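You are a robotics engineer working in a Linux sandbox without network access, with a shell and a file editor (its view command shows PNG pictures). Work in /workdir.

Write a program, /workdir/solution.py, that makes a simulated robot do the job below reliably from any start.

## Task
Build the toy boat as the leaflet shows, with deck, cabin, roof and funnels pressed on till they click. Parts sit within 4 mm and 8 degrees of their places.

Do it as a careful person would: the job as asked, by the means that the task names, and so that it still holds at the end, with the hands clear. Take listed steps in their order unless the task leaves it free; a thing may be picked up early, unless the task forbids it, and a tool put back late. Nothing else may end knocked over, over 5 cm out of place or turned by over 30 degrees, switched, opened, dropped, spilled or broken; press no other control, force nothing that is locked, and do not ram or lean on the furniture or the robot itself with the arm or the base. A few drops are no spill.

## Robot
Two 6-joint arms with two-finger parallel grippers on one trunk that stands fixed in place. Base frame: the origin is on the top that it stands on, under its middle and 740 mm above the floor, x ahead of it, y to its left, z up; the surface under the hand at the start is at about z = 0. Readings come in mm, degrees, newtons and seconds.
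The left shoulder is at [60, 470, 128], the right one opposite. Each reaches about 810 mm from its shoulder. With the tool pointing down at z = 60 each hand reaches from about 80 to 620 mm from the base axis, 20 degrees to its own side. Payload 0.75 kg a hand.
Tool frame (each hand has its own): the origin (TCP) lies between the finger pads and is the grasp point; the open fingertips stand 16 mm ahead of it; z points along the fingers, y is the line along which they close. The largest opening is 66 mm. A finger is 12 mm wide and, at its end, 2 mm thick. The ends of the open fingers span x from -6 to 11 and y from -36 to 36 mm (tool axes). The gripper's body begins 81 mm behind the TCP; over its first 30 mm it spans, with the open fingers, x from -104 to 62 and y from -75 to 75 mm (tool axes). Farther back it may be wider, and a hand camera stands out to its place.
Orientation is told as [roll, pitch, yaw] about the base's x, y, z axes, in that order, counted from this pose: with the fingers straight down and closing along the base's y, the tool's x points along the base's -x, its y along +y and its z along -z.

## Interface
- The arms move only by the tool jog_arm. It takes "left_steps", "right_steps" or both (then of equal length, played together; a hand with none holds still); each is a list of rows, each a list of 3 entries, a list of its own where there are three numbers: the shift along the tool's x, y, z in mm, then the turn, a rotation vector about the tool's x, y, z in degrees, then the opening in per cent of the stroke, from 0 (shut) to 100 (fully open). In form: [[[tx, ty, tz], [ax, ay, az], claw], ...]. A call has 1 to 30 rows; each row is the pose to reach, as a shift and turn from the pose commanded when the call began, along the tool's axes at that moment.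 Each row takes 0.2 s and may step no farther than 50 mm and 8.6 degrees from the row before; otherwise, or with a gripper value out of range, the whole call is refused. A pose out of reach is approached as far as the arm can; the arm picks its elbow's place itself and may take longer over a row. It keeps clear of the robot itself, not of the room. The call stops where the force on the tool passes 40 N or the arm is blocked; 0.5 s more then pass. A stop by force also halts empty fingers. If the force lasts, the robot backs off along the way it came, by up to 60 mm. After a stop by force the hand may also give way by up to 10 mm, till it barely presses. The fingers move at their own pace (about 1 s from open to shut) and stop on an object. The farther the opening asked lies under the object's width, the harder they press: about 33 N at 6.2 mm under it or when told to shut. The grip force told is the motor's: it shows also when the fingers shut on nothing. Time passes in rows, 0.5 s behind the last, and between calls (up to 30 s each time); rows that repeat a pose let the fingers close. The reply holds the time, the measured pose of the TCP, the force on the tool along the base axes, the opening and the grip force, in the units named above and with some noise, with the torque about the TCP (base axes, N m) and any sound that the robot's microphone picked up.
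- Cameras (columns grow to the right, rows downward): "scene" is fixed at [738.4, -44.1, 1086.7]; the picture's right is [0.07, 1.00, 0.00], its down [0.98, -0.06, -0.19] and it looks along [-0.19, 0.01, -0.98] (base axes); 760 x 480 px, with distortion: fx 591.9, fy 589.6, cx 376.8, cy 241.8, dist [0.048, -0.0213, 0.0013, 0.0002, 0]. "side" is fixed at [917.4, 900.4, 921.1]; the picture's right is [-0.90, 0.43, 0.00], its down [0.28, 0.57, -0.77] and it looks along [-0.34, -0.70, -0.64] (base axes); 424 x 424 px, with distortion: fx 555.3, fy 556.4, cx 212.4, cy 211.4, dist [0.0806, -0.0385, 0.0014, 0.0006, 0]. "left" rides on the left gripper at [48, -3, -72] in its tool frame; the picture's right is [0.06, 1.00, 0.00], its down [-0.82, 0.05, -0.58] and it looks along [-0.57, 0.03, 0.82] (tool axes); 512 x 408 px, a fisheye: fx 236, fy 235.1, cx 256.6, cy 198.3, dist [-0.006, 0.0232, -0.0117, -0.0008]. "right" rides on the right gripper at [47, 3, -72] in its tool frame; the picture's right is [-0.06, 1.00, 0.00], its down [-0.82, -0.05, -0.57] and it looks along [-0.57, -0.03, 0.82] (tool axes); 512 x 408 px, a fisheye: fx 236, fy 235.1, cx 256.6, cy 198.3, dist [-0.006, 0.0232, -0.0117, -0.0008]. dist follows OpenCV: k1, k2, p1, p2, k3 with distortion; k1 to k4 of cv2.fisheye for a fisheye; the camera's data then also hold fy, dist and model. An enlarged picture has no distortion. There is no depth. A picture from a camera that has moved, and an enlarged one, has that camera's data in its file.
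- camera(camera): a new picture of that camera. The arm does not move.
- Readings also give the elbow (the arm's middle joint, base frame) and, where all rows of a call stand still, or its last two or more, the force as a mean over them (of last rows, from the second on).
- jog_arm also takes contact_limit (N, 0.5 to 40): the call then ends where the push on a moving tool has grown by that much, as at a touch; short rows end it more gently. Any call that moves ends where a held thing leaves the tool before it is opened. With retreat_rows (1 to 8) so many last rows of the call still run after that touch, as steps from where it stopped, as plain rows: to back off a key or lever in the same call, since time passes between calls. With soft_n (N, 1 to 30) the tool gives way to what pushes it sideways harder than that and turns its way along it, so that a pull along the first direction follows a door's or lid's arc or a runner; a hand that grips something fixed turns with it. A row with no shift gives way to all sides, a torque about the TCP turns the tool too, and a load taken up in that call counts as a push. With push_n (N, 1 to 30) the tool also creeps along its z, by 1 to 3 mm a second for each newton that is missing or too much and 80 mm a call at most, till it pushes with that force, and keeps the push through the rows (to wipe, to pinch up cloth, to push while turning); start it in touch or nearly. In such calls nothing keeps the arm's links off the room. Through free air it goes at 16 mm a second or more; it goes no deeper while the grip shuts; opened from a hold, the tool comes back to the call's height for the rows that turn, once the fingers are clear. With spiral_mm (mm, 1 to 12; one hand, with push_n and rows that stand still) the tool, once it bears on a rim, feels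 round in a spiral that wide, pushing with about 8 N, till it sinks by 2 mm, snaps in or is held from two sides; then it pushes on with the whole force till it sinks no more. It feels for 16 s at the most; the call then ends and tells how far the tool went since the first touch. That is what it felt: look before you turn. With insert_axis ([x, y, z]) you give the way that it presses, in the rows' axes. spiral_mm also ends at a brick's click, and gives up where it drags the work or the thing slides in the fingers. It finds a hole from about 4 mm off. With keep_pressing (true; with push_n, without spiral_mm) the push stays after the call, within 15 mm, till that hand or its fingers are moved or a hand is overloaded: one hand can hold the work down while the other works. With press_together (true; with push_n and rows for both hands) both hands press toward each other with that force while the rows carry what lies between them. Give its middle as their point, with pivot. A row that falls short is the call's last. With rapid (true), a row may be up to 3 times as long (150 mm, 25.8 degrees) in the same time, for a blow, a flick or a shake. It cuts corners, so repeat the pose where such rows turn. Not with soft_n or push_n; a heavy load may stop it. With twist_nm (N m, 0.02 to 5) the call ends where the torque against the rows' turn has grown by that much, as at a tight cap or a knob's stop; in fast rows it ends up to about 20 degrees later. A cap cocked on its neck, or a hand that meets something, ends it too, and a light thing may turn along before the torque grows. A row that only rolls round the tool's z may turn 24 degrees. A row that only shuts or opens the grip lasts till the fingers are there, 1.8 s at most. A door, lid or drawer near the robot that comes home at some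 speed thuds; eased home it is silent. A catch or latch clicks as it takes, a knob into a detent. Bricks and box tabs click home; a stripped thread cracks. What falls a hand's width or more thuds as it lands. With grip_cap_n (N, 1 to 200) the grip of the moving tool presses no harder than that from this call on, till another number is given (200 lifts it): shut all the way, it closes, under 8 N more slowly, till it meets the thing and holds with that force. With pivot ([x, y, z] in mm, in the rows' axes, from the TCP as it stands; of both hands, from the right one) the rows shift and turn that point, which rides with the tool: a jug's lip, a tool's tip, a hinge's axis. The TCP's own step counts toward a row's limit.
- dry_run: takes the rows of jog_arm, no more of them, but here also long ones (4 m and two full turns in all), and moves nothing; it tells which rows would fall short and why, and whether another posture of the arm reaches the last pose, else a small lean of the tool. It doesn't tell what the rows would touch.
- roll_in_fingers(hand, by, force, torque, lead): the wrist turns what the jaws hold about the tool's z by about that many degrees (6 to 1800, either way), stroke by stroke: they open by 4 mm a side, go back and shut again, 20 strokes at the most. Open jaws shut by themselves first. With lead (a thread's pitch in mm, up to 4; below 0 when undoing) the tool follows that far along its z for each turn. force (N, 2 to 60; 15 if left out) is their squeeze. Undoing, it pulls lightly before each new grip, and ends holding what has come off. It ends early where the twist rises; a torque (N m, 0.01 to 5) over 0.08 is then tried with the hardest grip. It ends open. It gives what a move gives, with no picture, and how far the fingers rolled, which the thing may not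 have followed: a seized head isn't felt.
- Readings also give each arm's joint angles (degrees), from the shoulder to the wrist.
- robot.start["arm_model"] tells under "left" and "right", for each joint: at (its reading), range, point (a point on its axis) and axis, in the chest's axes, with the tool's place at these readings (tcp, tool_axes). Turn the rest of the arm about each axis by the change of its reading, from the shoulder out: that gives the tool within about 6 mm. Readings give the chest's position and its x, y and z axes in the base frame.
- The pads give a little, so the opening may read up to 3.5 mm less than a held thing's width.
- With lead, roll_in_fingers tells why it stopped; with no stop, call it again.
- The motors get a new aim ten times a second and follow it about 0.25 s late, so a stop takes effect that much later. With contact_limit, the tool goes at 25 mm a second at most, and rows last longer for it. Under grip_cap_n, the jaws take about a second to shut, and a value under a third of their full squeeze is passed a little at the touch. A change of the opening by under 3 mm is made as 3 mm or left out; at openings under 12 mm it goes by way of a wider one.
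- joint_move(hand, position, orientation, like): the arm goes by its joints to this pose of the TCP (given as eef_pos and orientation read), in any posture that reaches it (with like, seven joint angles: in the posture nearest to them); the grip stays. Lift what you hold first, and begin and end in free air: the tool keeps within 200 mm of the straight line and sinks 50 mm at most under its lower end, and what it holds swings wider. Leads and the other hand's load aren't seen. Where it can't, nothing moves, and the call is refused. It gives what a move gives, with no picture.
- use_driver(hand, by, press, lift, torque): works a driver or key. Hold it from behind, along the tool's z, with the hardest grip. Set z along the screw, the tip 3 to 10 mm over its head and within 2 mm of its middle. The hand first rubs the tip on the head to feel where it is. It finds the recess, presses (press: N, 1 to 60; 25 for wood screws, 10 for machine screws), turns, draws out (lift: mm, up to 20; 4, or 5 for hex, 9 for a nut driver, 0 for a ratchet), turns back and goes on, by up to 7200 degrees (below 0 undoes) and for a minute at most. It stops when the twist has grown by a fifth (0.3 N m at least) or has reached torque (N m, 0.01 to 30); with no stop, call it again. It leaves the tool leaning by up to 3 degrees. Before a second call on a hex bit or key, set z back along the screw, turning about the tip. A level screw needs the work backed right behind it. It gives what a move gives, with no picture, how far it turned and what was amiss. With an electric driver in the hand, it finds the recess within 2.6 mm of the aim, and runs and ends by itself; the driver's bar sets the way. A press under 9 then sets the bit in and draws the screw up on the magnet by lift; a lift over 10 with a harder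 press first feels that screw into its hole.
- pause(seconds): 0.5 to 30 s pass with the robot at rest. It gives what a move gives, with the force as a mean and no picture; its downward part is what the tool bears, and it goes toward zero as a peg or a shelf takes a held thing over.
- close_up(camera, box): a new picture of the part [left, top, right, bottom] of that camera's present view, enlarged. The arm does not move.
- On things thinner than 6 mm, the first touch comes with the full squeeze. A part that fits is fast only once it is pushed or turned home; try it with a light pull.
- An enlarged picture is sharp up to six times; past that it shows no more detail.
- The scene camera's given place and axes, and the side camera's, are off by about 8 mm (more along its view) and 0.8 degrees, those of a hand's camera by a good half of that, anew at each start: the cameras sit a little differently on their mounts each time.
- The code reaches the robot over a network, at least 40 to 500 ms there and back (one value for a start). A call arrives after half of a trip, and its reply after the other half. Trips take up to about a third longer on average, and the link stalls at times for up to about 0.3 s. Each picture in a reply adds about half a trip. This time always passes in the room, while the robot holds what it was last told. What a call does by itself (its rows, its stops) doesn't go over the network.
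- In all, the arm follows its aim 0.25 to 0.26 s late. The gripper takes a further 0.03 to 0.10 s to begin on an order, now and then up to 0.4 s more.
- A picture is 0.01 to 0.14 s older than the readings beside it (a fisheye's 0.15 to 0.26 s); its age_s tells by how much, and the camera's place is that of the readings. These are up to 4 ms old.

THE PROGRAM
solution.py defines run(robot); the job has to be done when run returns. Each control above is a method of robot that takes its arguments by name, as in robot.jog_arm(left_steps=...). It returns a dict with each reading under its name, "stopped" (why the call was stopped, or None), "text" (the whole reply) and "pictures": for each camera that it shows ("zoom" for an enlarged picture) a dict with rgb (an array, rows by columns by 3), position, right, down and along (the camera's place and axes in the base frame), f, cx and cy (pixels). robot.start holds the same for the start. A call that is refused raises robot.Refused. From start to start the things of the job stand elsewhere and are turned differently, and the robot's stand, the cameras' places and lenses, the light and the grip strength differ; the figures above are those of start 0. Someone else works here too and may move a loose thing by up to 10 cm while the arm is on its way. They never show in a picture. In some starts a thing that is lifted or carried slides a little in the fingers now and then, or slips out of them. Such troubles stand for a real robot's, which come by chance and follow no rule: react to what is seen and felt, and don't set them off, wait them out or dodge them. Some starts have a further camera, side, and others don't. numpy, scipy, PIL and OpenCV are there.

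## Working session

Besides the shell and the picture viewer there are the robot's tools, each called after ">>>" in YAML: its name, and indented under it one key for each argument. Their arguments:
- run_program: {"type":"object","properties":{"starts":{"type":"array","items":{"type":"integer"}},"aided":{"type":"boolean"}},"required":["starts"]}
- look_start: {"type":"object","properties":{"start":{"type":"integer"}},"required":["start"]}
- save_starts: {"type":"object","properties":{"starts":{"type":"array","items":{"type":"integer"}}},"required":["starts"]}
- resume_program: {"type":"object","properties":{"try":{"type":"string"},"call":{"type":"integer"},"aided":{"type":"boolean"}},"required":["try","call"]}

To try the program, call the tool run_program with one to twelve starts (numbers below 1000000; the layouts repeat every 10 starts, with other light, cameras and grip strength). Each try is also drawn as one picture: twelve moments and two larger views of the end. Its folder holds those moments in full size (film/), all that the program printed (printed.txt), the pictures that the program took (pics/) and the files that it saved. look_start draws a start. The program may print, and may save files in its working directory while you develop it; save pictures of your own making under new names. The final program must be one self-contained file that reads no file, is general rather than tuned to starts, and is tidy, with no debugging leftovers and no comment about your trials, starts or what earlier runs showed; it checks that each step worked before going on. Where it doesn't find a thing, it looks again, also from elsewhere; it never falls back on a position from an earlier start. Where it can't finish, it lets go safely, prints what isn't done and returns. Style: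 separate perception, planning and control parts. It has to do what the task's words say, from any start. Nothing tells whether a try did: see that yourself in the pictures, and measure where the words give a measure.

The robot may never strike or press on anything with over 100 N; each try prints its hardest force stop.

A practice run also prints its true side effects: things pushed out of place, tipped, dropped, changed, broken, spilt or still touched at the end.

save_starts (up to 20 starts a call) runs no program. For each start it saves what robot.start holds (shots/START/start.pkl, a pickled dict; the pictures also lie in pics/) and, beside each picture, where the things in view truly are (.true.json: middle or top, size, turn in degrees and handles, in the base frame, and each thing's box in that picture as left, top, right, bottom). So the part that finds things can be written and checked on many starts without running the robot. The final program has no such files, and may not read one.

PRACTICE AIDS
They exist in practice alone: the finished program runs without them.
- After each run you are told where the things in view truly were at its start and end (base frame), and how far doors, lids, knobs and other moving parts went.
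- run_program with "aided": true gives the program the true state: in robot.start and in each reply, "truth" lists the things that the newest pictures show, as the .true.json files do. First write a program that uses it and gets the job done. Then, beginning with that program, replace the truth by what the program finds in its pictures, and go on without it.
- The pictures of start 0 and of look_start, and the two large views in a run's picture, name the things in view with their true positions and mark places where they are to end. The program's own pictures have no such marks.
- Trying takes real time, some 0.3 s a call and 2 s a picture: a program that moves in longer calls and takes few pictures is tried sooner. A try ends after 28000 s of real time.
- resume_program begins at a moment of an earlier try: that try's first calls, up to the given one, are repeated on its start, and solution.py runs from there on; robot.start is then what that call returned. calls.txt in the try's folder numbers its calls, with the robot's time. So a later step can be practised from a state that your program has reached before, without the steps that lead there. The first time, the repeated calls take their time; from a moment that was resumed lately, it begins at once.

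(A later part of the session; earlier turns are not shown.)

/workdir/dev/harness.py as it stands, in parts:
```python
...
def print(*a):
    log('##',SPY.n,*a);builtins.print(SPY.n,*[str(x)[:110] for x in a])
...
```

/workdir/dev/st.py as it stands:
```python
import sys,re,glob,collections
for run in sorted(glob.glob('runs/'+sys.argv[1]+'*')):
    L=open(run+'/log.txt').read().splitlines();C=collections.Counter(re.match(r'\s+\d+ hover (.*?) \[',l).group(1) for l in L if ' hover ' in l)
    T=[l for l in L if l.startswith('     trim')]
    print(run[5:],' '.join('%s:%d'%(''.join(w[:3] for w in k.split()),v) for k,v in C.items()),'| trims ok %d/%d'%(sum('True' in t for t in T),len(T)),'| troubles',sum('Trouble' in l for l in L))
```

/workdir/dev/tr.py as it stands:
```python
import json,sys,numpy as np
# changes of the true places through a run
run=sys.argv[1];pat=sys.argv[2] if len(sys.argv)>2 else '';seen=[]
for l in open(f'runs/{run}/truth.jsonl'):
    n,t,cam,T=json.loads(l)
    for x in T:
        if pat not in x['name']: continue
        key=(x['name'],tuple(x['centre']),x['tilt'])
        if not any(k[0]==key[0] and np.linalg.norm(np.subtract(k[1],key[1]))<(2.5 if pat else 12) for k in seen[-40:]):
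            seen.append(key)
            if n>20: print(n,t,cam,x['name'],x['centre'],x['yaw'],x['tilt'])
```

>>> run_program:
  starts: [23,27,33,34,35,36,37,38]
  aided: true

```text
start 23: the program ran to its end; ended at 1062 s after 539 calls; force stops 0; side effects: none; picture: runs/026_start23/film.png
truly, at the start (base frame, mm): boat hull middle [481.0, -47.0, 20.0], turned 89.0 degrees; ballast weight middle [611.0, -302.0, 15.0], turned 174.0 degrees; ballast weight middle [617.0, -252.0, 15.0], turned 174.0 degrees; paddle wheel axle middle [495.0, -260.0, 31.0], turned 174.0 degrees; boat mast middle [429.0, 258.0, 51.0], turned 92.0 degrees; toy captain middle [484.0, 261.0, 25.0], turned 92.0 degrees; orange lifebuoy middle [547.0, 255.0, 9.0], turned 92.0 degrees; white lifebuoy middle [611.0, 258.0, 9.0], turned 92.0 degrees; boat deck middle [513.0, -369.0, 22.0], turned 174.0 degrees; boat cabin middle [609.0, 151.0, 24.0], turned 92.0 degrees; cabin roof middle [529.0, 147.0, 15.0], turned 92.0 degrees; boat funnel middle [435.0, 118.0, 22.0], turned 92.0 degrees; boat funnel middle [432.0, 176.0, 22.0], turned 92.0 degrees; boat leaflet middle [198.0, 119.0, 133.0], turned 89.0 degrees; cabin parts tray middle [522.0, 192.0, 9.0], turned 92.0 degrees; small red t-shirt middle [204.0, -254.0, 11.0], its own corners (two of the hem, then the upper outer ends) [[95.0, -281.0, 12.0], [95.0, -207.0, 8.0], [174.0, -188.0, 9.0], [176.0, -319.0, 11.0]], the middle of its top edge [92.0, -259.0, 8.0], 27% lying open
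truly, at the end (base frame, mm): boat hull middle [402.0, -34.0, 20.0], turned 122.0 degrees; ballast weight middle [386.0, -8.0, 16.0], turned -58.0 degrees; ballast weight middle [438.0, -90.0, 16.0], turned 122.0 degrees; paddle wheel axle middle [420.0, -64.0, 29.0], turned -148.0 degrees; boat mast middle [361.0, 30.0, 92.0], turned 64.0 degrees; toy captain middle [380.0, 1.0, 66.0], turned 123.0 degrees; orange lifebuoy middle [445.0, -102.0, 50.0], turned 155.0 degrees; white lifebuoy middle [445.0, -102.0, 60.0], turned 92.0 degrees; boat deck middle [402.0, -34.0, 54.0], turned 122.0 degrees; boat cabin middle [412.0, -50.0, 65.0], turned 122.0 degrees; cabin roof middle [412.0, -50.0, 90.0], turned 122.0 degrees; boat funnel middle [402.0, -34.0, 108.0], turned 78.0 degrees; boat funnel middle [423.0, -67.0, 108.0], turned 48.0 degrees; deck parts tray middle [524.0, -318.0, 7.0], turned 84.0 degrees; small red t-shirt middle [204.0, -254.0, 11.0], its own corners (two of the hem, then the upper outer ends) [[95.0, -281.0, 12.0], [95.0, -207.0, 8.0], [174.0, -188.0, 9.0], [176.0, -319.0, 11.0]], the middle of its top edge [92.0, -259.0, 8.0], 27% lying open; cabin parts tray middle [522.0, 192.0, 9.0], turned 93.0 degrees
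538 The boat is built.
539 t 1040.4 real 974 cpu 99

start 27: the program ran to its end; ended at 1181 s after 648 calls; force stops 0; side effects: none; picture: runs/026_start27/film.png
truly, at the start (base frame, mm): boat hull middle [477.0, -72.0, 20.0], turned 101.0 degrees; ballast weight middle [600.0, -336.0, 15.0], turned 176.0 degrees; ballast weight middle [604.0, -286.0, 15.0], turned 176.0 degrees; paddle wheel axle middle [483.0, -298.0, 31.0], turned 176.0 degrees; boat mast middle [409.0, 257.0, 51.0], turned 92.0 degrees; toy captain middle [464.0, 259.0, 25.0], turned 92.0 degrees; orange lifebuoy middle [527.0, 253.0, 9.0], turned 92.0 degrees; white lifebuoy middle [591.0, 256.0, 9.0], turned 92.0 degrees; boat deck middle [504.0, -407.0, 22.0], turned 176.0 degrees; boat cabin middle [588.0, 149.0, 24.0], turned 92.0 degrees; cabin roof middle [508.0, 146.0, 15.0], turned 92.0 degrees; boat funnel middle [414.0, 117.0, 22.0], turned 92.0 degrees; boat funnel middle [412.0, 175.0, 22.0], turned 92.0 degrees; boat leaflet middle [186.0, 145.0, 133.0], turned 81.0 degrees; cabin parts tray middle [502.0, 190.0, 9.0], turned 92.0 degrees; small red t-shirt middle [204.0, -254.0, 11.0], its own corners (two of the hem, then the upper outer ends) [[95.0, -281.0, 12.0], [95.0, -207.0, 8.0], [174.0, -188.0, 9.0], [176.0, -319.0, 11.0]], the middle of its top edge [92.0, -259.0, 8.0], 27% lying open
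truly, at the end (base frame, mm): boat hull middle [400.0, -31.0, 20.0], turned 124.0 degrees; ballast weight middle [383.0, -5.0, 16.0], turned -56.0 degrees; ballast weight middle [438.0, -88.0, 16.0], turned 124.0 degrees; paddle wheel axle middle [420.0, -60.0, 29.0], turned -147.0 degrees; boat mast middle [358.0, 32.0, 92.0], turned 63.0 degrees; toy captain middle [378.0, 4.0, 66.0], turned 123.0 degrees; orange lifebuoy middle [445.0, -97.0, 50.0], turned 150.0 degrees; white lifebuoy middle [446.0, -98.0, 60.0], turned 108.0 degrees; boat deck middle [400.0, -31.0, 54.0], turned 124.0 degrees; boat cabin middle [411.0, -47.0, 65.0], turned 124.0 degrees; cabin roof middle [411.0, -47.0, 91.0], turned 123.0 degrees; boat funnel middle [422.0, -64.0, 108.0], turned 108.0 degrees; boat funnel middle [400.0, -31.0, 108.0], turned 48.0 degrees; deck parts tray middle [513.0, -357.0, 7.0], turned 86.0 degrees; small red t-shirt middle [204.0, -254.0, 11.0], its own corners (two of the hem, then the upper outer ends) [[95.0, -281.0, 12.0], [95.0, -207.0, 8.0], [174.0, -188.0, 9.0], [176.0, -319.0, 11.0]], the middle of its top edge [92.0, -259.0, 8.0], 27% lying open; cabin parts tray middle [502.0, 190.0, 9.0], turned 92.0 degrees
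180 Trouble: the hull is not where it was
222 Trouble: the hull is not where it was
345 Trouble: no arm can take the cabin to the boat where it stands
647 The boat is built.
648 t 1168.0 real 1146 cpu 114

start 33: the program ran to its end; ended at 1007 s after 579 calls; force stops 0; side effects: none; picture: runs/026_start33/film.png
truly, at the start (base frame, mm): boat hull middle [481.0, -47.0, 20.0], turned 89.0 degrees; ballast weight middle [611.0, -302.0, 15.0], turned 174.0 degrees; ballast weight middle [617.0, -252.0, 15.0], turned 174.0 degrees; paddle wheel axle middle [495.0, -260.0, 31.0], turned 174.0 degrees; boat mast middle [429.0, 258.0, 51.0], turned 92.0 degrees; toy captain middle [484.0, 261.0, 25.0], turned 92.0 degrees; orange lifebuoy middle [547.0, 255.0, 9.0], turned 92.0 degrees; white lifebuoy middle [611.0, 258.0, 9.0], turned 92.0 degrees; boat deck middle [513.0, -369.0, 22.0], turned 174.0 degrees; boat cabin middle [609.0, 151.0, 24.0], turned 92.0 degrees; cabin roof middle [529.0, 147.0, 15.0], turned 92.0 degrees; boat funnel middle [435.0, 118.0, 22.0], turned 92.0 degrees; boat funnel middle [432.0, 176.0, 22.0], turned 92.0 degrees; boat leaflet middle [198.0, 119.0, 133.0], turned 89.0 degrees; cabin parts tray middle [522.0, 192.0, 9.0], turned 92.0 degrees; small red t-shirt middle [204.0, -254.0, 11.0], its own corners (two of the hem, then the upper outer ends) [[95.0, -281.0, 12.0], [95.0, -207.0, 8.0], [174.0, -188.0, 9.0], [176.0, -319.0, 11.0]], the middle of its top edge [92.0, -259.0, 8.0], 27% lying open
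truly, at the end (base frame, mm): boat hull middle [407.0, -21.0, 20.0], turned 122.0 degrees; ballast weight middle [444.0, -80.0, 16.0], turned -58.0 degrees; ballast weight middle [391.0, 5.0, 16.0], turned -58.0 degrees; paddle wheel axle middle [425.0, -52.0, 29.0], turned -149.0 degrees; boat mast middle [368.0, 43.0, 92.0], turned 65.0 degrees; toy captain middle [386.0, 15.0, 66.0], turned 122.0 degrees; orange lifebuoy middle [449.0, -90.0, 50.0], turned -155.0 degrees; white lifebuoy middle [449.0, -90.0, 60.0], turned 107.0 degrees; boat deck middle [407.0, -21.0, 54.0], turned 122.0 degrees; boat cabin middle [418.0, -38.0, 65.0], turned 122.0 degrees; cabin roof middle [418.0, -38.0, 91.0], turned 121.0 degrees; boat funnel middle [407.0, -21.0, 108.0], turned 76.0 degrees; boat funnel middle [428.0, -55.0, 108.0], turned 45.0 degrees; deck parts tray middle [524.0, -318.0, 7.0], turned 84.0 degrees; small red t-shirt middle [204.0, -254.0, 11.0], its own corners (two of the hem, then the upper outer ends) [[95.0, -281.0, 12.0], [95.0, -207.0, 8.0], [174.0, -188.0, 9.0], [176.0, -319.0, 11.0]], the middle of its top edge [92.0, -259.0, 8.0], 27% lying open; cabin parts tray middle [522.0, 192.0, 9.0], turned 92.0 degrees
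578 The boat is built.
579 t 988.3 real 956 cpu 115

start 34: the program ran to its end; ended at 905 s after 532 calls; force stops 0; side effects: none; picture: runs/026_start34/film.png
truly, at the start (base frame, mm): boat hull middle [485.0, -66.0, 20.0], turned 123.0 degrees; ballast weight middle [600.0, -328.0, 15.0], turned 170.0 degrees; ballast weight middle [608.0, -279.0, 15.0], turned 170.0 degrees; paddle wheel axle middle [486.0, -280.0, 31.0], turned 170.0 degrees; boat mast middle [405.0, 258.0, 51.0], turned 91.0 degrees; toy captain middle [460.0, 258.0, 25.0], turned 91.0 degrees; orange lifebuoy middle [523.0, 251.0, 9.0], turned 91.0 degrees; white lifebuoy middle [587.0, 251.0, 9.0], turned 91.0 degrees; boat deck middle [498.0, -390.0, 22.0], turned 170.0 degrees; boat cabin middle [581.0, 144.0, 24.0], turned 91.0 degrees; cabin roof middle [501.0, 144.0, 15.0], turned 91.0 degrees; boat funnel middle [406.0, 118.0, 22.0], turned 91.0 degrees; boat funnel middle [406.0, 176.0, 22.0], turned 91.0 degrees; boat leaflet middle [198.0, 104.0, 133.0], turned 88.0 degrees; small red t-shirt middle [204.0, -254.0, 11.0], its own corners (two of the hem, then the upper outer ends) [[95.0, -281.0, 12.0], [95.0, -207.0, 8.0], [174.0, -188.0, 9.0], [176.0, -319.0, 11.0]], the middle of its top edge [92.0, -259.0, 8.0], 27% lying open; cabin parts tray middle [496.0, 189.0, 9.0], turned 91.0 degrees
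truly, at the end (base frame, mm): boat hull middle [396.0, -32.0, 20.0], turned 125.0 degrees; ballast weight middle [379.0, -6.0, 16.0], turned -56.0 degrees; ballast weight middle [434.0, -89.0, 16.0], turned 125.0 degrees; paddle wheel axle middle [415.0, -60.0, 29.0], turned -145.0 degrees; boat mast middle [352.0, 31.0, 92.0], turned 64.0 degrees; toy captain middle [373.0, 3.0, 66.0], turned 124.0 degrees; orange lifebuoy middle [442.0, -97.0, 50.0], turned 76.0 degrees; white lifebuoy middle [442.0, -99.0, 60.0], turned 116.0 degrees; boat deck middle [396.0, -32.0, 54.0], turned 125.0 degrees; boat cabin middle [407.0, -48.0, 65.0], turned 124.0 degrees; cabin roof middle [407.0, -48.0, 91.0], turned 124.0 degrees; boat funnel middle [418.0, -65.0, 108.0], turned 108.0 degrees; boat funnel middle [396.0, -32.0, 108.0], turned 49.0 degrees; deck parts tray middle [512.0, -340.0, 7.0], turned 80.0 degrees; small red t-shirt middle [204.0, -254.0, 11.0], its own corners (two of the hem, then the upper outer ends) [[95.0, -281.0, 12.0], [95.0, -207.0, 8.0], [174.0, -188.0, 9.0], [176.0, -319.0, 11.0]], the middle of its top edge [92.0, -259.0, 8.0], 27% lying open; cabin parts tray middle [496.0, 189.0, 9.0], turned 91.0 degrees
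300 Trouble: the roof is not where it was
531 The boat is built.
532 t 889.8 real 889 cpu 104

start 35: the program ran to its end; ended at 1288 s after 618 calls; force stops 0; side effects: none; picture: runs/026_start35/film.png
truly, at the start (base frame, mm): boat hull middle [445.0, -101.0, 20.0], turned 111.0 degrees; ballast weight middle [598.0, -337.0, 15.0], turned 174.0 degrees; ballast weight middle [603.0, -288.0, 15.0], turned 174.0 degrees; paddle wheel axle middle [482.0, -296.0, 31.0], turned 174.0 degrees; boat mast middle [414.0, 257.0, 51.0], turned 91.0 degrees; toy captain middle [469.0, 258.0, 25.0], turned 91.0 degrees; orange lifebuoy middle [532.0, 252.0, 9.0], turned 91.0 degrees; white lifebuoy middle [596.0, 253.0, 9.0], turned 91.0 degrees; boat deck middle [500.0, -405.0, 22.0], turned 174.0 degrees; boat cabin middle [591.0, 146.0, 24.0], turned 91.0 degrees; cabin roof middle [511.0, 144.0, 15.0], turned 91.0 degrees; boat funnel middle [416.0, 117.0, 22.0], turned 91.0 degrees; boat funnel middle [415.0, 175.0, 22.0], turned 91.0 degrees; boat leaflet middle [188.0, 75.0, 133.0], turned 92.0 degrees; small red t-shirt middle [204.0, -254.0, 11.0], its own corners (two of the hem, then the upper outer ends) [[95.0, -281.0, 12.0], [95.0, -207.0, 8.0], [174.0, -188.0, 9.0], [176.0, -319.0, 11.0]], the middle of its top edge [92.0, -259.0, 8.0], 27% lying open; cabin parts tray middle [505.0, 189.0, 9.0], turned 91.0 degrees
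truly, at the end (base frame, mm): boat hull middle [416.0, -17.0, 20.0], turned 120.0 degrees; ballast weight middle [401.0, 9.0, 16.0], turned -60.0 degrees; ballast weight middle [450.0, -75.0, 16.0], turned -59.0 degrees; paddle wheel axle middle [433.0, -47.0, 29.0], turned -150.0 degrees; boat mast middle [378.0, 48.0, 92.0], turned 60.0 degrees; toy captain middle [395.0, 19.0, 66.0], turned 118.0 degrees; orange lifebuoy middle [457.0, -87.0, 50.0], turned -160.0 degrees; white lifebuoy middle [457.0, -87.0, 60.0], turned 70.0 degrees; boat deck middle [416.0, -17.0, 54.0], turned 120.0 degrees; boat cabin middle [426.0, -34.0, 65.0], turned 120.0 degrees; cabin roof middle [426.0, -34.0, 90.0], turned 121.0 degrees; boat funnel middle [416.0, -17.0, 108.0], turned 89.0 degrees; boat funnel middle [436.0, -51.0, 108.0], turned 59.0 degrees; deck parts tray middle [511.0, -354.0, 7.0], turned 84.0 degrees; small red t-shirt middle [204.0, -254.0, 11.0], its own corners (two of the hem, then the upper outer ends) [[95.0, -281.0, 12.0], [95.0, -207.0, 8.0], [174.0, -188.0, 9.0], [176.0, -319.0, 11.0]], the middle of its top edge [92.0, -259.0, 8.0], 27% lying open; cabin parts tray middle [505.0, 189.0, 9.0], turned 91.0 degrees
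183 Trouble: the aft weight does not sit right
543 Trouble: the captain does not sit right
617 The boat is built.
618 t 1265.0 real 1155 cpu 109

start 36: the program ran to its end; ended at 1023 s after 641 calls; force stops 0; side effects: none; picture: runs/026_start36/film.png
truly, at the start (base frame, mm): boat hull middle [463.0, -84.0, 20.0], turned 120.0 degrees; ballast weight middle [596.0, -336.0, 15.0], turned 172.0 degrees; ballast weight middle [603.0, -286.0, 15.0], turned 172.0 degrees; paddle wheel axle middle [481.0, -291.0, 31.0], turned 172.0 degrees; boat mast middle [424.0, 268.0, 51.0], turned 94.0 degrees; toy captain middle [478.0, 272.0, 25.0], turned 94.0 degrees; orange lifebuoy middle [542.0, 268.0, 9.0], turned 94.0 degrees; white lifebuoy middle [606.0, 272.0, 9.0], turned 94.0 degrees; boat deck middle [496.0, -401.0, 22.0], turned 172.0 degrees; boat cabin middle [606.0, 165.0, 24.0], turned 94.0 degrees; cabin roof middle [526.0, 160.0, 15.0], turned 94.0 degrees; boat funnel middle [433.0, 129.0, 22.0], turned 94.0 degrees; boat funnel middle [429.0, 187.0, 22.0], turned 94.0 degrees; small red t-shirt middle [204.0, -254.0, 11.0], its own corners (two of the hem, then the upper outer ends) [[95.0, -281.0, 12.0], [95.0, -207.0, 8.0], [174.0, -188.0, 9.0], [176.0, -319.0, 11.0]], the middle of its top edge [92.0, -259.0, 8.0], 27% lying open; boat leaflet middle [190.0, 73.0, 133.0], turned 83.0 degrees; deck parts tray middle [508.0, -350.0, 7.0], turned 82.0 degrees
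truly, at the end (base frame, mm): boat hull middle [404.0, -29.0, 20.0], turned 127.0 degrees; ballast weight middle [387.0, -6.0, 16.0], turned -55.0 degrees; ballast weight middle [446.0, -84.0, 16.0], turned 128.0 degrees; paddle wheel axle middle [426.0, -57.0, 29.0], turned -143.0 degrees; boat mast middle [359.0, 31.0, 92.0], turned 66.0 degrees; toy captain middle [380.0, 3.0, 66.0], turned 127.0 degrees; orange lifebuoy middle [454.0, -93.0, 50.0], turned 20.0 degrees; white lifebuoy middle [453.0, -93.0, 60.0], turned 79.0 degrees; boat deck middle [404.0, -29.0, 54.0], turned 127.0 degrees; boat cabin middle [416.0, -45.0, 65.0], turned 127.0 degrees; cabin roof middle [416.0, -45.0, 91.0], turned 128.0 degrees; boat funnel middle [404.0, -30.0, 108.0], turned 81.0 degrees; boat funnel middle [429.0, -61.0, 108.0], turned 50.0 degrees; deck parts tray middle [508.0, -350.0, 7.0], turned 82.0 degrees; small red t-shirt middle [204.0, -254.0, 11.0], its own corners (two of the hem, then the upper outer ends) [[95.0, -281.0, 12.0], [95.0, -207.0, 8.0], [174.0, -188.0, 9.0], [176.0, -319.0, 11.0]], the middle of its top edge [92.0, -259.0, 8.0], 27% lying open; cabin parts tray middle [518.0, 204.0, 9.0], turned 94.0 degrees
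640 The boat is built.
641 t 1010.5 real 1055 cpu 130

start 37: the program ran to its end; ended at 1116 s after 615 calls; force stops 0; side effects: none; picture: runs/026_start37/film.png
truly, at the start (base frame, mm): boat hull middle [477.0, -72.0, 20.0], turned 101.0 degrees; ballast weight middle [600.0, -336.0, 15.0], turned 176.0 degrees; ballast weight middle [604.0, -286.0, 15.0], turned 176.0 degrees; paddle wheel axle middle [483.0, -298.0, 31.0], turned 176.0 degrees; boat mast middle [409.0, 257.0, 51.0], turned 92.0 degrees; toy captain middle [464.0, 259.0, 25.0], turned 92.0 degrees; orange lifebuoy middle [527.0, 253.0, 9.0], turned 92.0 degrees; white lifebuoy middle [591.0, 256.0, 9.0], turned 92.0 degrees; boat deck middle [504.0, -407.0, 22.0], turned 176.0 degrees; boat cabin middle [588.0, 149.0, 24.0], turned 92.0 degrees; cabin roof middle [508.0, 146.0, 15.0], turned 92.0 degrees; boat funnel middle [414.0, 117.0, 22.0], turned 92.0 degrees; boat funnel middle [412.0, 175.0, 22.0], turned 92.0 degrees; boat leaflet middle [186.0, 145.0, 133.0], turned 81.0 degrees; cabin parts tray middle [502.0, 190.0, 9.0], turned 92.0 degrees; small red t-shirt middle [204.0, -254.0, 11.0], its own corners (two of the hem, then the upper outer ends) [[95.0, -281.0, 12.0], [95.0, -207.0, 8.0], [174.0, -188.0, 9.0], [176.0, -319.0, 11.0]], the middle of its top edge [92.0, -259.0, 8.0], 27% lying open
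truly, at the end (base frame, mm): boat hull middle [394.0, -25.0, 20.0], turned 125.0 degrees; ballast weight middle [376.0, 1.0, 16.0], turned -54.0 degrees; ballast weight middle [432.0, -80.0, 16.0], turned 125.0 degrees; paddle wheel axle middle [415.0, -53.0, 29.0], turned -145.0 degrees; boat mast middle [353.0, 33.0, 92.0], turned 69.0 degrees; toy captain middle [369.0, 9.0, 66.0], turned 126.0 degrees; orange lifebuoy middle [440.0, -90.0, 50.0], turned 155.0 degrees; white lifebuoy middle [439.0, -90.0, 60.0], turned 78.0 degrees; boat deck middle [394.0, -25.0, 54.0], turned 125.0 degrees; boat cabin middle [405.0, -41.0, 65.0], turned 126.0 degrees; cabin roof middle [405.0, -41.0, 91.0], turned 127.0 degrees; boat funnel middle [393.0, -25.0, 108.0], turned 97.0 degrees; boat funnel middle [417.0, -57.0, 108.0], turned -158.0 degrees; deck parts tray middle [513.0, -355.0, 7.0], turned 86.0 degrees; small red t-shirt middle [204.0, -254.0, 11.0], its own corners (two of the hem, then the upper outer ends) [[95.0, -281.0, 12.0], [95.0, -207.0, 8.0], [174.0, -188.0, 9.0], [176.0, -319.0, 11.0]], the middle of its top edge [92.0, -259.0, 8.0], 27% lying open; cabin parts tray middle [502.0, 190.0, 9.0], turned 92.0 degrees
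614 The boat is built.
615 t 1094.5 real 1106 cpu 135

start 38: the program ran to its end; ended at 936 s after 562 calls; force stops 0; side effects: none; picture: runs/026_start38/film.png
truly, at the start (base frame, mm): boat hull middle [459.0, -77.0, 20.0], turned 87.0 degrees; ballast weight middle [584.0, -327.0, 15.0], turned 168.0 degrees; ballast weight middle [594.0, -278.0, 15.0], turned 168.0 degrees; paddle wheel axle middle [472.0, -275.0, 31.0], turned 168.0 degrees; boat mast middle [421.0, 266.0, 51.0], turned 86.0 degrees; toy captain middle [476.0, 262.0, 25.0], turned 86.0 degrees; orange lifebuoy middle [538.0, 250.0, 9.0], turned 86.0 degrees; white lifebuoy middle [602.0, 246.0, 9.0], turned 86.0 degrees; boat deck middle [480.0, -386.0, 22.0], turned 168.0 degrees; boat cabin middle [588.0, 139.0, 24.0], turned 86.0 degrees; cabin roof middle [508.0, 145.0, 15.0], turned 86.0 degrees; boat funnel middle [411.0, 126.0, 22.0], turned 86.0 degrees; boat funnel middle [415.0, 184.0, 22.0], turned 86.0 degrees; boat leaflet middle [178.0, 130.0, 133.0], turned 86.0 degrees; small red t-shirt middle [204.0, -254.0, 11.0], its own corners (two of the hem, then the upper outer ends) [[95.0, -281.0, 12.0], [95.0, -207.0, 8.0], [174.0, -188.0, 9.0], [176.0, -319.0, 11.0]], the middle of its top edge [92.0, -259.0, 8.0], 27% lying open; deck parts tray middle [496.0, -336.0, 7.0], turned 78.0 degrees
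truly, at the end (base frame, mm): boat hull middle [396.0, -33.0, 20.0], turned 124.0 degrees; ballast weight middle [380.0, -8.0, 16.0], turned -57.0 degrees; ballast weight middle [434.0, -89.0, 16.0], turned 123.0 degrees; paddle wheel axle middle [416.0, -63.0, 29.0], turned -146.0 degrees; boat mast middle [354.0, 29.0, 92.0], turned 64.0 degrees; toy captain middle [373.0, 2.0, 66.0], turned 124.0 degrees; orange lifebuoy middle [440.0, -102.0, 50.0], turned 35.0 degrees; white lifebuoy middle [441.0, -101.0, 60.0], turned 67.0 degrees; boat deck middle [396.0, -33.0, 54.0], turned 124.0 degrees; boat cabin middle [407.0, -50.0, 65.0], turned 123.0 degrees; cabin roof middle [407.0, -50.0, 91.0], turned 123.0 degrees; boat funnel middle [396.0, -33.0, 108.0], turned 79.0 degrees; boat funnel middle [418.0, -67.0, 108.0], turned 62.0 degrees; deck parts tray middle [496.0, -336.0, 7.0], turned 78.0 degrees; small red t-shirt middle [204.0, -254.0, 11.0], its own corners (two of the hem, then the upper outer ends) [[95.0, -281.0, 12.0], [95.0, -207.0, 8.0], [174.0, -188.0, 9.0], [176.0, -319.0, 11.0]], the middle of its top edge [92.0, -259.0, 8.0], 27% lying open; cabin parts tray middle [506.0, 190.0, 9.0], turned 86.0 degrees
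561 The boat is built.
562 t 923.0 real 932 cpu 110
```

```bash
cd /workdir && ls runs/026_start37 | grep -v "^fit_\|^view_\|^cp_" ; tail -1 runs/026_start37/truth.jsonl | cut -c1-1500; python dev/st.py 026; grep -n "mast" runs/026_start37/log.txt | tail -14 | cut -c1-150
```

```text
arm.jsonl
calls.txt
film
film.png
log.txt
pics
printed.txt
sights.jsonl
solution.py
truth.jsonl
views.jsonl
[615, 1094.5, "scene", [{"name": "boat hull", "centre": [394.0, -25.0, 20.0], "yaw": 125.0, "tilt": 0, "foot_top_z": [0.0, 40.0]}, {"name": "ballast weight", "centre": [376.0, 1.0, 16.0], "yaw": -54.0, "tilt": 0, "foot_top_z": [5.0, 27.0]}, {"name": "ballast weight", "centre": [432.0, -80.0, 16.0], "yaw": 125.0, "tilt": 0, "foot_top_z": [5.0, 27.0]}, {"name": "paddle wheel axle", "centre": [415.0, -53.0, 29.0], "yaw": -145.0, "tilt": 11, "foot_top_z": [-2.0, 60.0]}, {"name": "boat mast", "centre": [353.0, 33.0, 92.0], "yaw": 69.0, "tilt": 7, "foot_top_z": [44.0, 139.0]}, {"name": "toy captain", "centre": [369.0, 9.0, 66.0], "yaw": 126.0, "tilt": 0, "foot_top_z": [45.0, 86.0]}, {"name": "orange lifebuoy", "centre": [440.0, -90.0, 50.0], "yaw": 155.0, "tilt": 0, "foot_top_z": [45.0, 55.0]}, {"name": "white lifebuoy", "centre": [439.0, -90.0, 60.0], "yaw": 78.0, "tilt": 0, "foot_top_z": [55.0, 65.0]}, {"name": "boat deck", "centre": [394.0, -25.0, 54.0], "yaw": 125.0, "tilt": 0, "foot_top_z": [36.0, 71.0]}, {"name": "boat cabin", "centre": [405.0, -41.0, 65.0], "yaw": 126.0, "tilt": 0, "foot_top_z": [45.0, 84.0]}, {"name": "cabin roof", "centre": [405.0, -41.0, 91.0], "yaw": 127.0, "tilt": 0, "foot_top_z": [80.0, 102.0]}, {"name": "boat funnel", "centre": [393.0, -25.0, 108.0], "yaw": 97.0, "tilt": 0, "foot_top_z": [90.0, 126.0]}, {"name": "boat funnel", "centre": [417.0, -57.0, 108.0],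 "yaw": -158.0, "tilt": 0, "foot_top_z": [90.0, 126.0]}, {"name": "deck parts tray", "centre":
026_start23 aftwei:1 forwei:2 axl:1 dec:1 cab:1 roo:1 aftfun:1 forfun:1 orabuo:1 whibuo:1 cap:1 mas:1 | trims ok 24/30 | troubles 0
026_start27 aftwei:7 forwei:1 axl:1 dec:1 cab:1 roo:1 aftfun:1 forfun:1 orabuo:1 whibuo:1 cap:1 mas:1 | trims ok 22/36 | troubles 3
026_start33 aftwei:1 forwei:2 axl:1 dec:1 cab:1 roo:1 aftfun:1 forfun:1 orabuo:1 whibuo:1 cap:1 mas:1 | trims ok 22/30 | troubles 0
026_start34 aftwei:1 forwei:1 axl:1 dec:1 cab:1 roo:1 aftfun:1 forfun:1 orabuo:1 whibuo:1 cap:1 mas:1 | trims ok 24/29 | troubles 1
026_start35 aftwei:5 forwei:1 axl:1 dec:1 cab:1 roo:1 aftfun:1 forfun:1 orabuo:1 whibuo:1 cap:2 mas:1 | trims ok 23/36 | troubles 2
026_start36 aftwei:2 forwei:1 axl:1 dec:1 cab:3 roo:3 aftfun:1 forfun:1 orabuo:1 whibuo:1 cap:1 mas:1 | trims ok 17/34 | troubles 0
026_start37 aftwei:1 forwei:1 axl:1 dec:1 cab:1 roo:3 aftfun:1 forfun:1 orabuo:1 whibuo:1 cap:1 mas:4 | trims ok 18/34 | troubles 0
026_start38 aftwei:1 forwei:1 axl:1 dec:1 cab:1 roo:1 aftfun:1 forfun:1 orabuo:1 whibuo:1 cap:1 mas:1 | trims ok 18/29 | troubles 0
448:   582 hover mast [-0.9  1.1 18.1] [ 0.2 -0.1  0.1] F [ 2.8 -2.3  1.4] w 17.6
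449:   583 dip mast [-1.7  2.6 14.1] [ 0.7 -0.2  0. ] F [-2.7  4.8  2.4] w 17.6
450:   584 down mast [-5.2 -2.8 13.3] [-1.5  1.3  0.1] F [ 1.9 -4.7 19.4] w 17.6
451:     see 585 left mast m0.58 c0.21 s0.75 [-0.5 -0.6  0.1] [ 1.3 -0.7  0. ]
452:     see 585 left mast wide m0.67 c0.22 s0.75 [2.8 4.6 0.5] [ 4.5 -2.7 -0. ]
455:   585 seen mast [-2.   2.  13.9] [ 3.  -1.4  0.1] F [ 1.9 -4.7 19.4] w 17.6
456:     see 587 left mast m0.69 c0.26 s0.76 [0.1 0.2 0. ] [ 0.1 -0.1  0. ]
460:   588 hover mast [ 0.2 -0.2 19. ] [ 0.4 -0.1  0. ] F [ 0.3 -0.9 -1.4] w 17.6
461:   589 dip mast [-0.3  1.4 14.2] [ 0.8 -0.1  0.1] F [-2.8  2.7  3.3] w 17.6
462:   590 down mast [ 0.3  1.1 -1. ] [ 0.1 -0.   0. ] F [ 1.  -1.5  3.3] w 17.6
463:     see 591 left mast m0.67 c0.27 s0.72 [1.9 2.1 0.7] [ 1.8 -1.7 -0. ]
467:   591 seen mast [-0.9 -2.7  0.5] [ 1.4 -1.5 -0. ] F [ 1.  -1.5  3.3] w 17.6
468:     see 595 left mast m0.77 c0.43 s0.74 [0.4 0.6 0.8] [ 5.1 -2.3  0. ]
471:   595 after mast [0.1 0.2 0.2] [ 4.9 -2.1  0. ] F [ 0.6 -0.5 -2.7] w 32.4
```

```bash
cd /workdir && cat > dev/chk.py <<'E'
"""end state of aided runs: each part's distance from its place (mm) and tilt, in the hull's frame"""
import sys,glob,json,numpy as np
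SEAT={'ballast weight':[(-68,16),(30,16)],'paddle wheel axle':[(-35,29)],'boat deck':[(0,54)],'boat cabin':[(-20,64.5)],'cabin roof':[(-20,90.5)],'boat funnel':[(-39,108),(-1,108)],'orange lifebuoy':[(-80,50)],'white lifebuoy':[(-80,60)],'toy captain':[(42,66)],'boat mast':[(76,92)]}
def check(T):
    h=next(t for t in T if t['name']=='boat hull');a=np.radians(h['yaw']);R=np.array([[np.cos(a),-np.sin(a)],[np.sin(a),np.cos(a)]]);out=[]
    for t in T:
        if t['name'] in SEAT:
            p=np.r_[(np.array(t['centre'][:2])-h['centre'][:2])@R,t['centre'][2]];e=min(np.linalg.norm(p-(x,0,z)) for x,z in SEAT[t['name']])
            y=(t['yaw']-h['yaw']+180)%360-180
            out.append('%s %.1f%s%s'%(t['name'].split()[-1][:4],e,'/t%d'%t['tilt'] if t['tilt'] else '','/y%d'%y if 'capt' in t['name'] else ''))
    return ' '.join(out)
if __name__=='__main__':
  for run in sorted(glob.glob('runs/'+sys.argv[1]+'*')):
    print(run[5:],check(json.loads(open(run+'/truth.jsonl').readlines()[-1])[3]))
E
python dev/chk.py 026; python dev/chk.py 019_start2[58]; python dev/chk.py 019_start32;  for s in 23 27 33 34 35 36 37 38; do grep "seen mast\|after mast" runs/026_start$s/log.txt | tail -2 | cut -c1-120; done; python dev/tr.py 026_start37 axle | tail -8
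```

```text
026_start23 weig 0.6 weig 1.7 axle 0.6/t11 mast 0.9 capt 0.7/y1 life 0.6 life 0.6 deck 0.0 cabi 1.2 roof 1.2 funn 1.0 funn 0.3
026_start27 weig 1.2 weig 0.6 axle 0.4/t11 mast 0.5 capt 1.5/y-1 life 0.4 life 1.4 deck 0.0 cabi 0.8 roof 0.8 funn 0.7 funn 1.0
026_start33 weig 1.6 weig 0.6 axle 1.4/t11 mast 1.4 capt 1.3/y0 life 1.2 life 1.2 deck 0.0 cabi 0.6 roof 0.6 funn 1.0 funn 1.0
026_start34 weig 1.4 weig 1.6 axle 1.3/t11 mast 0.8 capt 1.2/y-1 life 0.5 life 1.5 deck 0.0 cabi 0.8 roof 0.8 funn 1.1 funn 1.0
026_start35 weig 0.0 weig 0.9 axle 0.6/t11 mast 0.8 capt 0.4/y-2 life 1.2 life 1.2 deck 0.0 cabi 0.6 roof 0.6 funn 1.0 funn 0.5
026_start36 weig 1.4 weig 1.3 axle 0.9/t11 mast 1.0 capt 2.0/y0 life 1.9 life 0.9 deck 0.0 cabi 0.5 roof 0.5 funn 0.6 funn 1.8
026_start37 weig 1.6 weig 1.2 axle 1.1/t11 mast 5.0/t7 capt 1.0/y1 life 0.5 life 1.0 deck 0.0 cabi 0.8 roof 0.8 funn 1.8 funn 0.6
026_start38 weig 0.8 weig 0.4 axle 1.1/t11 mast 1.1 capt 0.5/y0 life 2.8 life 1.7 deck 0.0 cabi 0.7 roof 0.7 funn 1.0 funn 1.7
019_start25 weig 1.0 weig 1.1 axle 0.1/t11 mast 1.0 capt 0.5/y-2 life 0.9 life 2.2 deck 0.0 cabi 0.5 roof 0.5 funn 1.0 funn 1.0
019_start28 weig 1.2 weig 1.2 axle 0.9/t11 mast 1.6 capt 1.8/y1 life 2.9 life 0.6 deck 0.0 cabi 0.6 roof 0.6 funn 1.0 funn 1.0
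019_start32 axle 0.8/t11 mast 0.6 capt 1.0/y-2 life 0.3 life 1.2 deck 0.0 cabi 0.6 roof 0.6 funn 0.5 funn 1.0
   515 seen mast [-0.5  0.  -0.6] [0.1 0.  0.1] F [ 3.6 -6.   2.5] w 17.5
   519 after mast [-0.4  0.4 -0.3] [-0.8  0.2 -0. ] F [-0.5  0.7 -3.4] w 32.3
   624 seen mast [ 0.4 -0.2 -0.7] [ 0.1  0.1 -0.2] F [ 3.8 -7.4  5. ] w 17.5
   628 after mast [ 0.3 -0.3 -0.5] [-0.9  0.5  0. ] F [ 0.5  0.  -4. ] w 32.3
   555 seen mast [ 0.5 -0.1 -1.2] [ 0.3 -0.2  0.2] F [ 5.  -6.5  4.6] w 17.5
   559 after mast [ 0.2 -0.3 -0.1] [-1.1  0.5 -0. ] F [-0.2  0.2 -2.8] w 32.5
   508 seen mast [ 0.3  0.3 -1. ] [ 0.3 -0.2  0.1] F [ 4.7 -7.5  5.8] w 17.4
   512 after mast [ 0.   0.2 -0.5] [-0.6  0.5 -0. ] F [-0.3  0.7 -3.4] w 32.5
   594 seen mast [-0.2 -0.9 -0.8] [-0.   0.  -0.1] F [ 6.3 -7.4  4.5] w 17.6
   598 after mast [ 0.2 -0.6 -0.7] [-0.7  0.2  0. ] F [ 0.2  0.9 -3.8] w 32.6
   617 seen mast [-0.2  0.6 -0.2] [ 0.3 -0.1 -0.2] F [ 4.3 -4.3  8.8] w 17.4
   621 after mast [-0.4  0.5 -0.1] [-0.5  0.1  0. ] F [ 0.4  0.1 -3.1] w 32.4
   591 seen mast [-0.9 -2.7  0.5] [ 1.4 -1.5 -0. ] F [ 1.  -1.5  3.3] w 17.6
   595 after mast [0.1 0.2 0.2] [ 4.9 -2.1  0. ] F [ 0.6 -0.5 -2.7] w 32.4
   538 seen mast [-0.6 -0.8 -0.9] [ 0.3  0.1 -0.2] F [ 2.4 -4.5  6. ] w 17.5
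   542 after mast [-0.4 -0.3 -0.4] [-0.8  0.3 -0. ] F [ 0.1  0.6 -2.7] w 32.5
248 422.2 right paddle wheel axle [419.0, -63.0, 68.0] -146.0 1
250 425.2 right paddle wheel axle [419.0, -61.0, 45.0] -145.0 1
256 439.5 right paddle wheel axle [419.0, -61.0, 29.0] -145.0 0
295 498.0 right paddle wheel axle [421.0, -59.0, 29.0] -145.0 4
591 1079.0 left paddle wheel axle [415.0, -53.0, 29.0] -145.0 11
```

View /workdir/runs/026_start37/film.png

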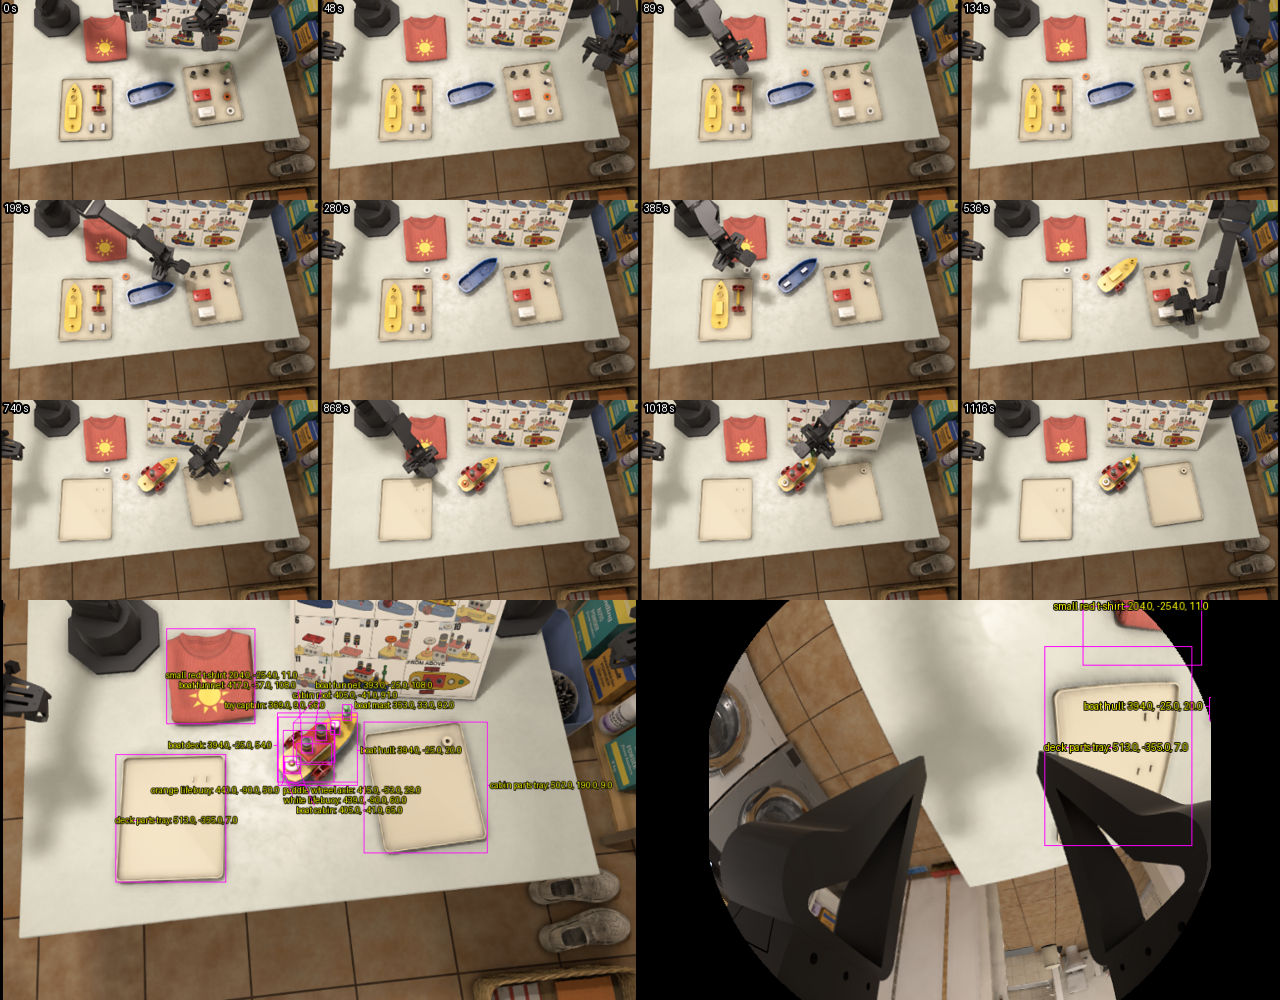

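```bash
cd /workdir && f(){ awk -v a="$2" -v b="$3" '{n=0; if (match($0,/[0-9]+/)) n=substr($0,RSTART,RLENGTH)+0} /trim/{if(on)print;next} {if(n>=a&&n<=b){on=1;print}else on=0}' runs/$1/log.txt | grep -v "^== " | sed 's/  */ /g; s/ sag.*//' | cut -c1-130; }; f 026_start27 150 224
```

```text
 see 151 right aft weight m0.87 c0.68 s1.00 [-0.8 0. 0.9] [ 0.4 -1.9 -0.2]
 see 151 right hull m0.89 c0.98 s0.34 [ 1. -0.8 0. ] [-0. -0.1 0.4]
 see 153 right aft weight m0.69 c0.31 s0.83 [ 0.2 -0.3 0. ] [-0.3 -0.4 -1.5]
 see 153 right hull m0.82 c0.01 s0.06 [-0.4 0.2 -0. ] [-0. 0.3 0.2]
 trim True 2 calls 6s [0.4 1.1 1.4] -> [0.3 0.1 0.7] [0.7 0.4 0.4]
 155 hover aft weight [-0.5 0.7 10.3] [-0.3 -0.3 -0.4] F [ 2.1 3.2 -0.7] w 14.9
 156 dip aft weight [-0.9 1. 6.9] [-0.7 -0.3 -0.5] F [-7.3 -6.7 3.4] w 14.9
 158 down aft weight [-10.9 0.2 6.6] [ 0.9 0. -0.1] F [-3.3 -3.5 8.2] w 14.9
 see 159 right aft weight m0.75 c0.54 s1.00 [-0. 0.5 0.3] [-0.2 -0.2 2.2]
 see 159 right hull m0.74 c0.09 s0.04 [-6.9 1.3 -1.8] [-0.1 -1.3 0.2]
 159 seen aft weight [-18.3 1.8 9.9] [ 0.7 -1.4 1.9] F [-3.3 -3.5 8.2] w 14.9
 see 162 right aft weight m0.70 c0.58 s0.99 [ 0. -0.5 -0.1] [-0. 0. -2.]
 see 162 right hull m0.51 c-0.03 s0.03 [-3.1 0.9 -1.2] [ 0.2 -1. -1. ]
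 see 162 right hull wide m0.90 c0.00 s0.02 [-13.3 1.2 -1.4] [-0.5 -9.4 1.3]
 trim False 3 calls 3s [ 20.9 0.5 -11.7] -> [ 8.5 -4.1 -11.1] [-1.4 0.2 -0.5]
 165 hover aft weight [-9.5 4.6 22.2] [ 1.8 -0.1 0.5] F [-5.1 -0.8 11. ] w 14.9
 167 dip aft weight [-9.7 6.6 22. ] [ 1.8 -0.1 0.6] F [-7.2 -6.2 14.7] w 14.9
 169 down aft weight [-19.1 5.4 22.1] [3.4 0.1 0.9] F [-4.3 -4.9 6.4] w 14.9
 see 170 right aft weight m0.71 c0.57 s0.96 [ 0. -0.1 -0. ] [ 0.1 0.1 -0.5]
 see 170 right hull m0.63 c-0.00 s0.04 [-0.5 3.9 0.2] [-0.1 0.2 -0.6]
 see 170 right hull wide m0.84 c0.74 s0.04 [3.7 2. 6.7] [-0.6 6.5 -0.3]
 170 seen aft weight [-13.8 7.7 8.9] [3.2 5.7 1.9] F [-4.3 -4.9 6.4] w 14.9
 see 173 right aft weight m0.74 c0.56 s0.96 [-0. -0.1 0. ] [-0.2 -0. 0. ]
 see 173 right hull m0.80 c0.27 s0.04 [-0.3 0.5 1.5] [0.5 0.7 1. ]
 trim False 3 calls 7s [ 5.4 -1.7 4. ] -> [ 0.2 -0.4 -0.5] [ 0.3 -0.5 0.4]
 176 hover aft weight [-0.2 1.4 11.5] [ 0.1 0.6 -0.4] F [-1.6 -0.6 -1.6] w 14.9
 177 dip aft weight [-0.4 1. 7.4] [-0.3 0.6 -0.5] F [-2.3 -1.4 6.6] w 14.9
 179 down aft weight [-9.9 0.1 7.4] [ 1.1 0.9 -0.5] F [-2.4 -3.2 7.6] w 14.9
 see 180 right aft weight m0.77 c0.53 s0.95 [-0.2 -0.1 0.1] [-0.3 0.4 -0.3]
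 see 180 right hull m0.17 c0.15 s0.14 [ -4.1 -21.5 1.3] [-0.5 1.2 1. ]
 see 180 right hull wide m0.48 c0.00 s0.04 [-10.5 4.2 -7.5] [ 2.4 -8.3 4.4]
## 180 Trouble: the hull is not where it was
 see 186 scene white buoy m0.80 c0.16 s1.00 [ 0.4 -0.4 -0.8] [-0.4 -1.2 0.1]
 see 187 scene white buoy m0.71 c0.16 s1.00 [ 2.8 -1.5 -1.4] [-1.3 -2.2 0.2]
 found 187 scene hull m0.87 c0.95 [405.7 -79.9 0. ] h117 lean0
 see 190 right aft weight m0.86 c0.46 s1.00 [-0. 0.3 -0.4] [0.1 0.6 1.5]
 see 190 right hull m0.81 c0.85 s0.62 [1.4 0.1 0. ] [ 0. -0.2 -0.6]
 see 192 right aft weight m0.74 c0.06 s0.82 [ 0.2 0.3 -0.2] [-0.4 0.9 1.1]
 see 192 right hull m0.85 c0.00 s0.15 [ 0.1 0.5 -0.2] [-0.2 0.1 0.1]
 trim False 3 calls 9s [ 0.4 -0.9 -0.1] -> [1.9 1.2 0.1] [-0.3 -1.2 -0.2]
 195 hover aft weight [-1.8 -2.1 11. ] [-0.2 1.1 0.1] F [-0.5 0.2 -2.1] w 14.9
 196 dip aft weight [-2.3 -1.7 6.5] [0.3 1.3 0.1] F [-1.7 -1.7 5.5] w 14.9
 198 down aft weight [ 6.9 -3.2 6. ] [-1.1 0.9 0.1] F [-6.6 -5.8 9.2] w 14.9
 see 199 right aft weight m0.78 c0.20 s0.96 [-0.4 -0.1 0.5] [-0.8 2.7 -0.6]
 see 199 right hull m0.64 c0.91 s0.29 [0.5 7.7 0.5] [ 0.2 -2.1 0.9]
 see 199 right hull wide m0.71 c0.89 s0.29 [0.6 9. 2.7] [ 1.3 -2.5 1. ]
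 199 seen aft weight [ 6.3 -10.1 8.2] [-2.1 5.4 -1.3] F [-6.6 -5.8 9.2] w 14.9
 see 202 right aft weight m0.73 c0.10 s0.81 [ 0.3 0. -0.2] [ 0.1 -2.3 0.1]
 see 202 right hull m0.41 c0.08 s0.20 [0. 1.1 1.5] [-0.3 1.4 -0.1]
 see 202 right hull wide m0.83 c-0.66 s0.16 [-5.2 4.2 -0.1] [-0.4 2.1 -0.1]
 trim False 3 calls 3s [-5.7 7.8 4.6] -> [-0.1 1.9 0. ] [0.2 1. 0.1]
 205 hover aft weight [ 0.5 -2.8 11. ] [-0.6 -1.1 -0.1] F [ 3.8 1.2 -2.3] w 14.9
 206 dip aft weight [ 0.2 -2.4 7.1] [-0.3 -1. -0.1] F [-1.2 -1.1 5.2] w 14.9
 208 down aft weight [ 9.1 -2.5 6.3] [-1.9 -1.3 -0.2] F [-3.5 -3.5 7.6] w 14.9
 see 209 right aft weight m0.79 c0.42 s0.82 [-0. -0.2 0.3] [-0.6 -1.1 -0.3]
 see 209 right hull m0.81 c0.60 s0.35 [ 0.4 10.1 -0. ] [-0.1 0. -0.2]
 209 seen aft weight [ 8.7 -12.8 6.6] [-2.4 -2.3 -0.3] F [-3.5 -3.5 7.6] w 14.9
 see 212 right aft weight m0.67 c0.38 s0.85 [-0.8 0. 2.7] [ 1.4 -1.9 0.5]
 see 212 right hull m0.21 c0.38 s0.20 [ 1.3 -0.1 0.4] [-0.1 0.4 0.2]
 see 212 right hull wide m0.81 c0.36 s0.16 [-3.9 7.3 -0.1] [-0.1 0.1 -0.3]
 trim False 3 calls 4s [-5.2 7.9 1.4] -> [0.5 0.2 0.2] [-2.3 0.5 0. ]
 215 hover aft weight [-0.3 -1. 10.8] [ 1.8 -0.6 -0. ] F [ 1.5 0.5 -0.7] w 14.9
 216 dip aft weight [ 0.2 -1.5 10.1] [ 1.8 -0.7 -0. ] F [-2.8 -1.5 8.7] w 14.9
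 218 down aft weight [ 7.8 -5.7 9.6] [ 0.2 -1.2 -0. ] F [-7.1 -3.8 6.8] w 14.9
 see 219 right aft weight m0.74 c0.41 s0.86 [-0. 0.3 -0.2] [1. 1. 0.1]
 see 219 right hull m0.83 c0.68 s0.20 [-12.4 8.4 0.5] [-0. -0.3 0.4]
 219 seen aft weight [ 20.2 -13.5 9.3] [ 1.1 -0.1 -0.3] F [-7.1 -3.8 6.8] w 14.9
 see 222 right aft weight m0.70 c0.14 s0.86 [-0.2 0.4 0.5] [ 1. 0.1 -0.1]
 see 222 right hull m0.15 c0.00 s0.18 [ 1.5 -1.3 -0. ] [0.2 1.9 0.6]
 see 222 right hull wide m0.21 c0.13 s0.22 [13.9 -3.3 1.8] [-1.9 0.9 -0.5]
## 222 Trouble: the hull is not where it was
```

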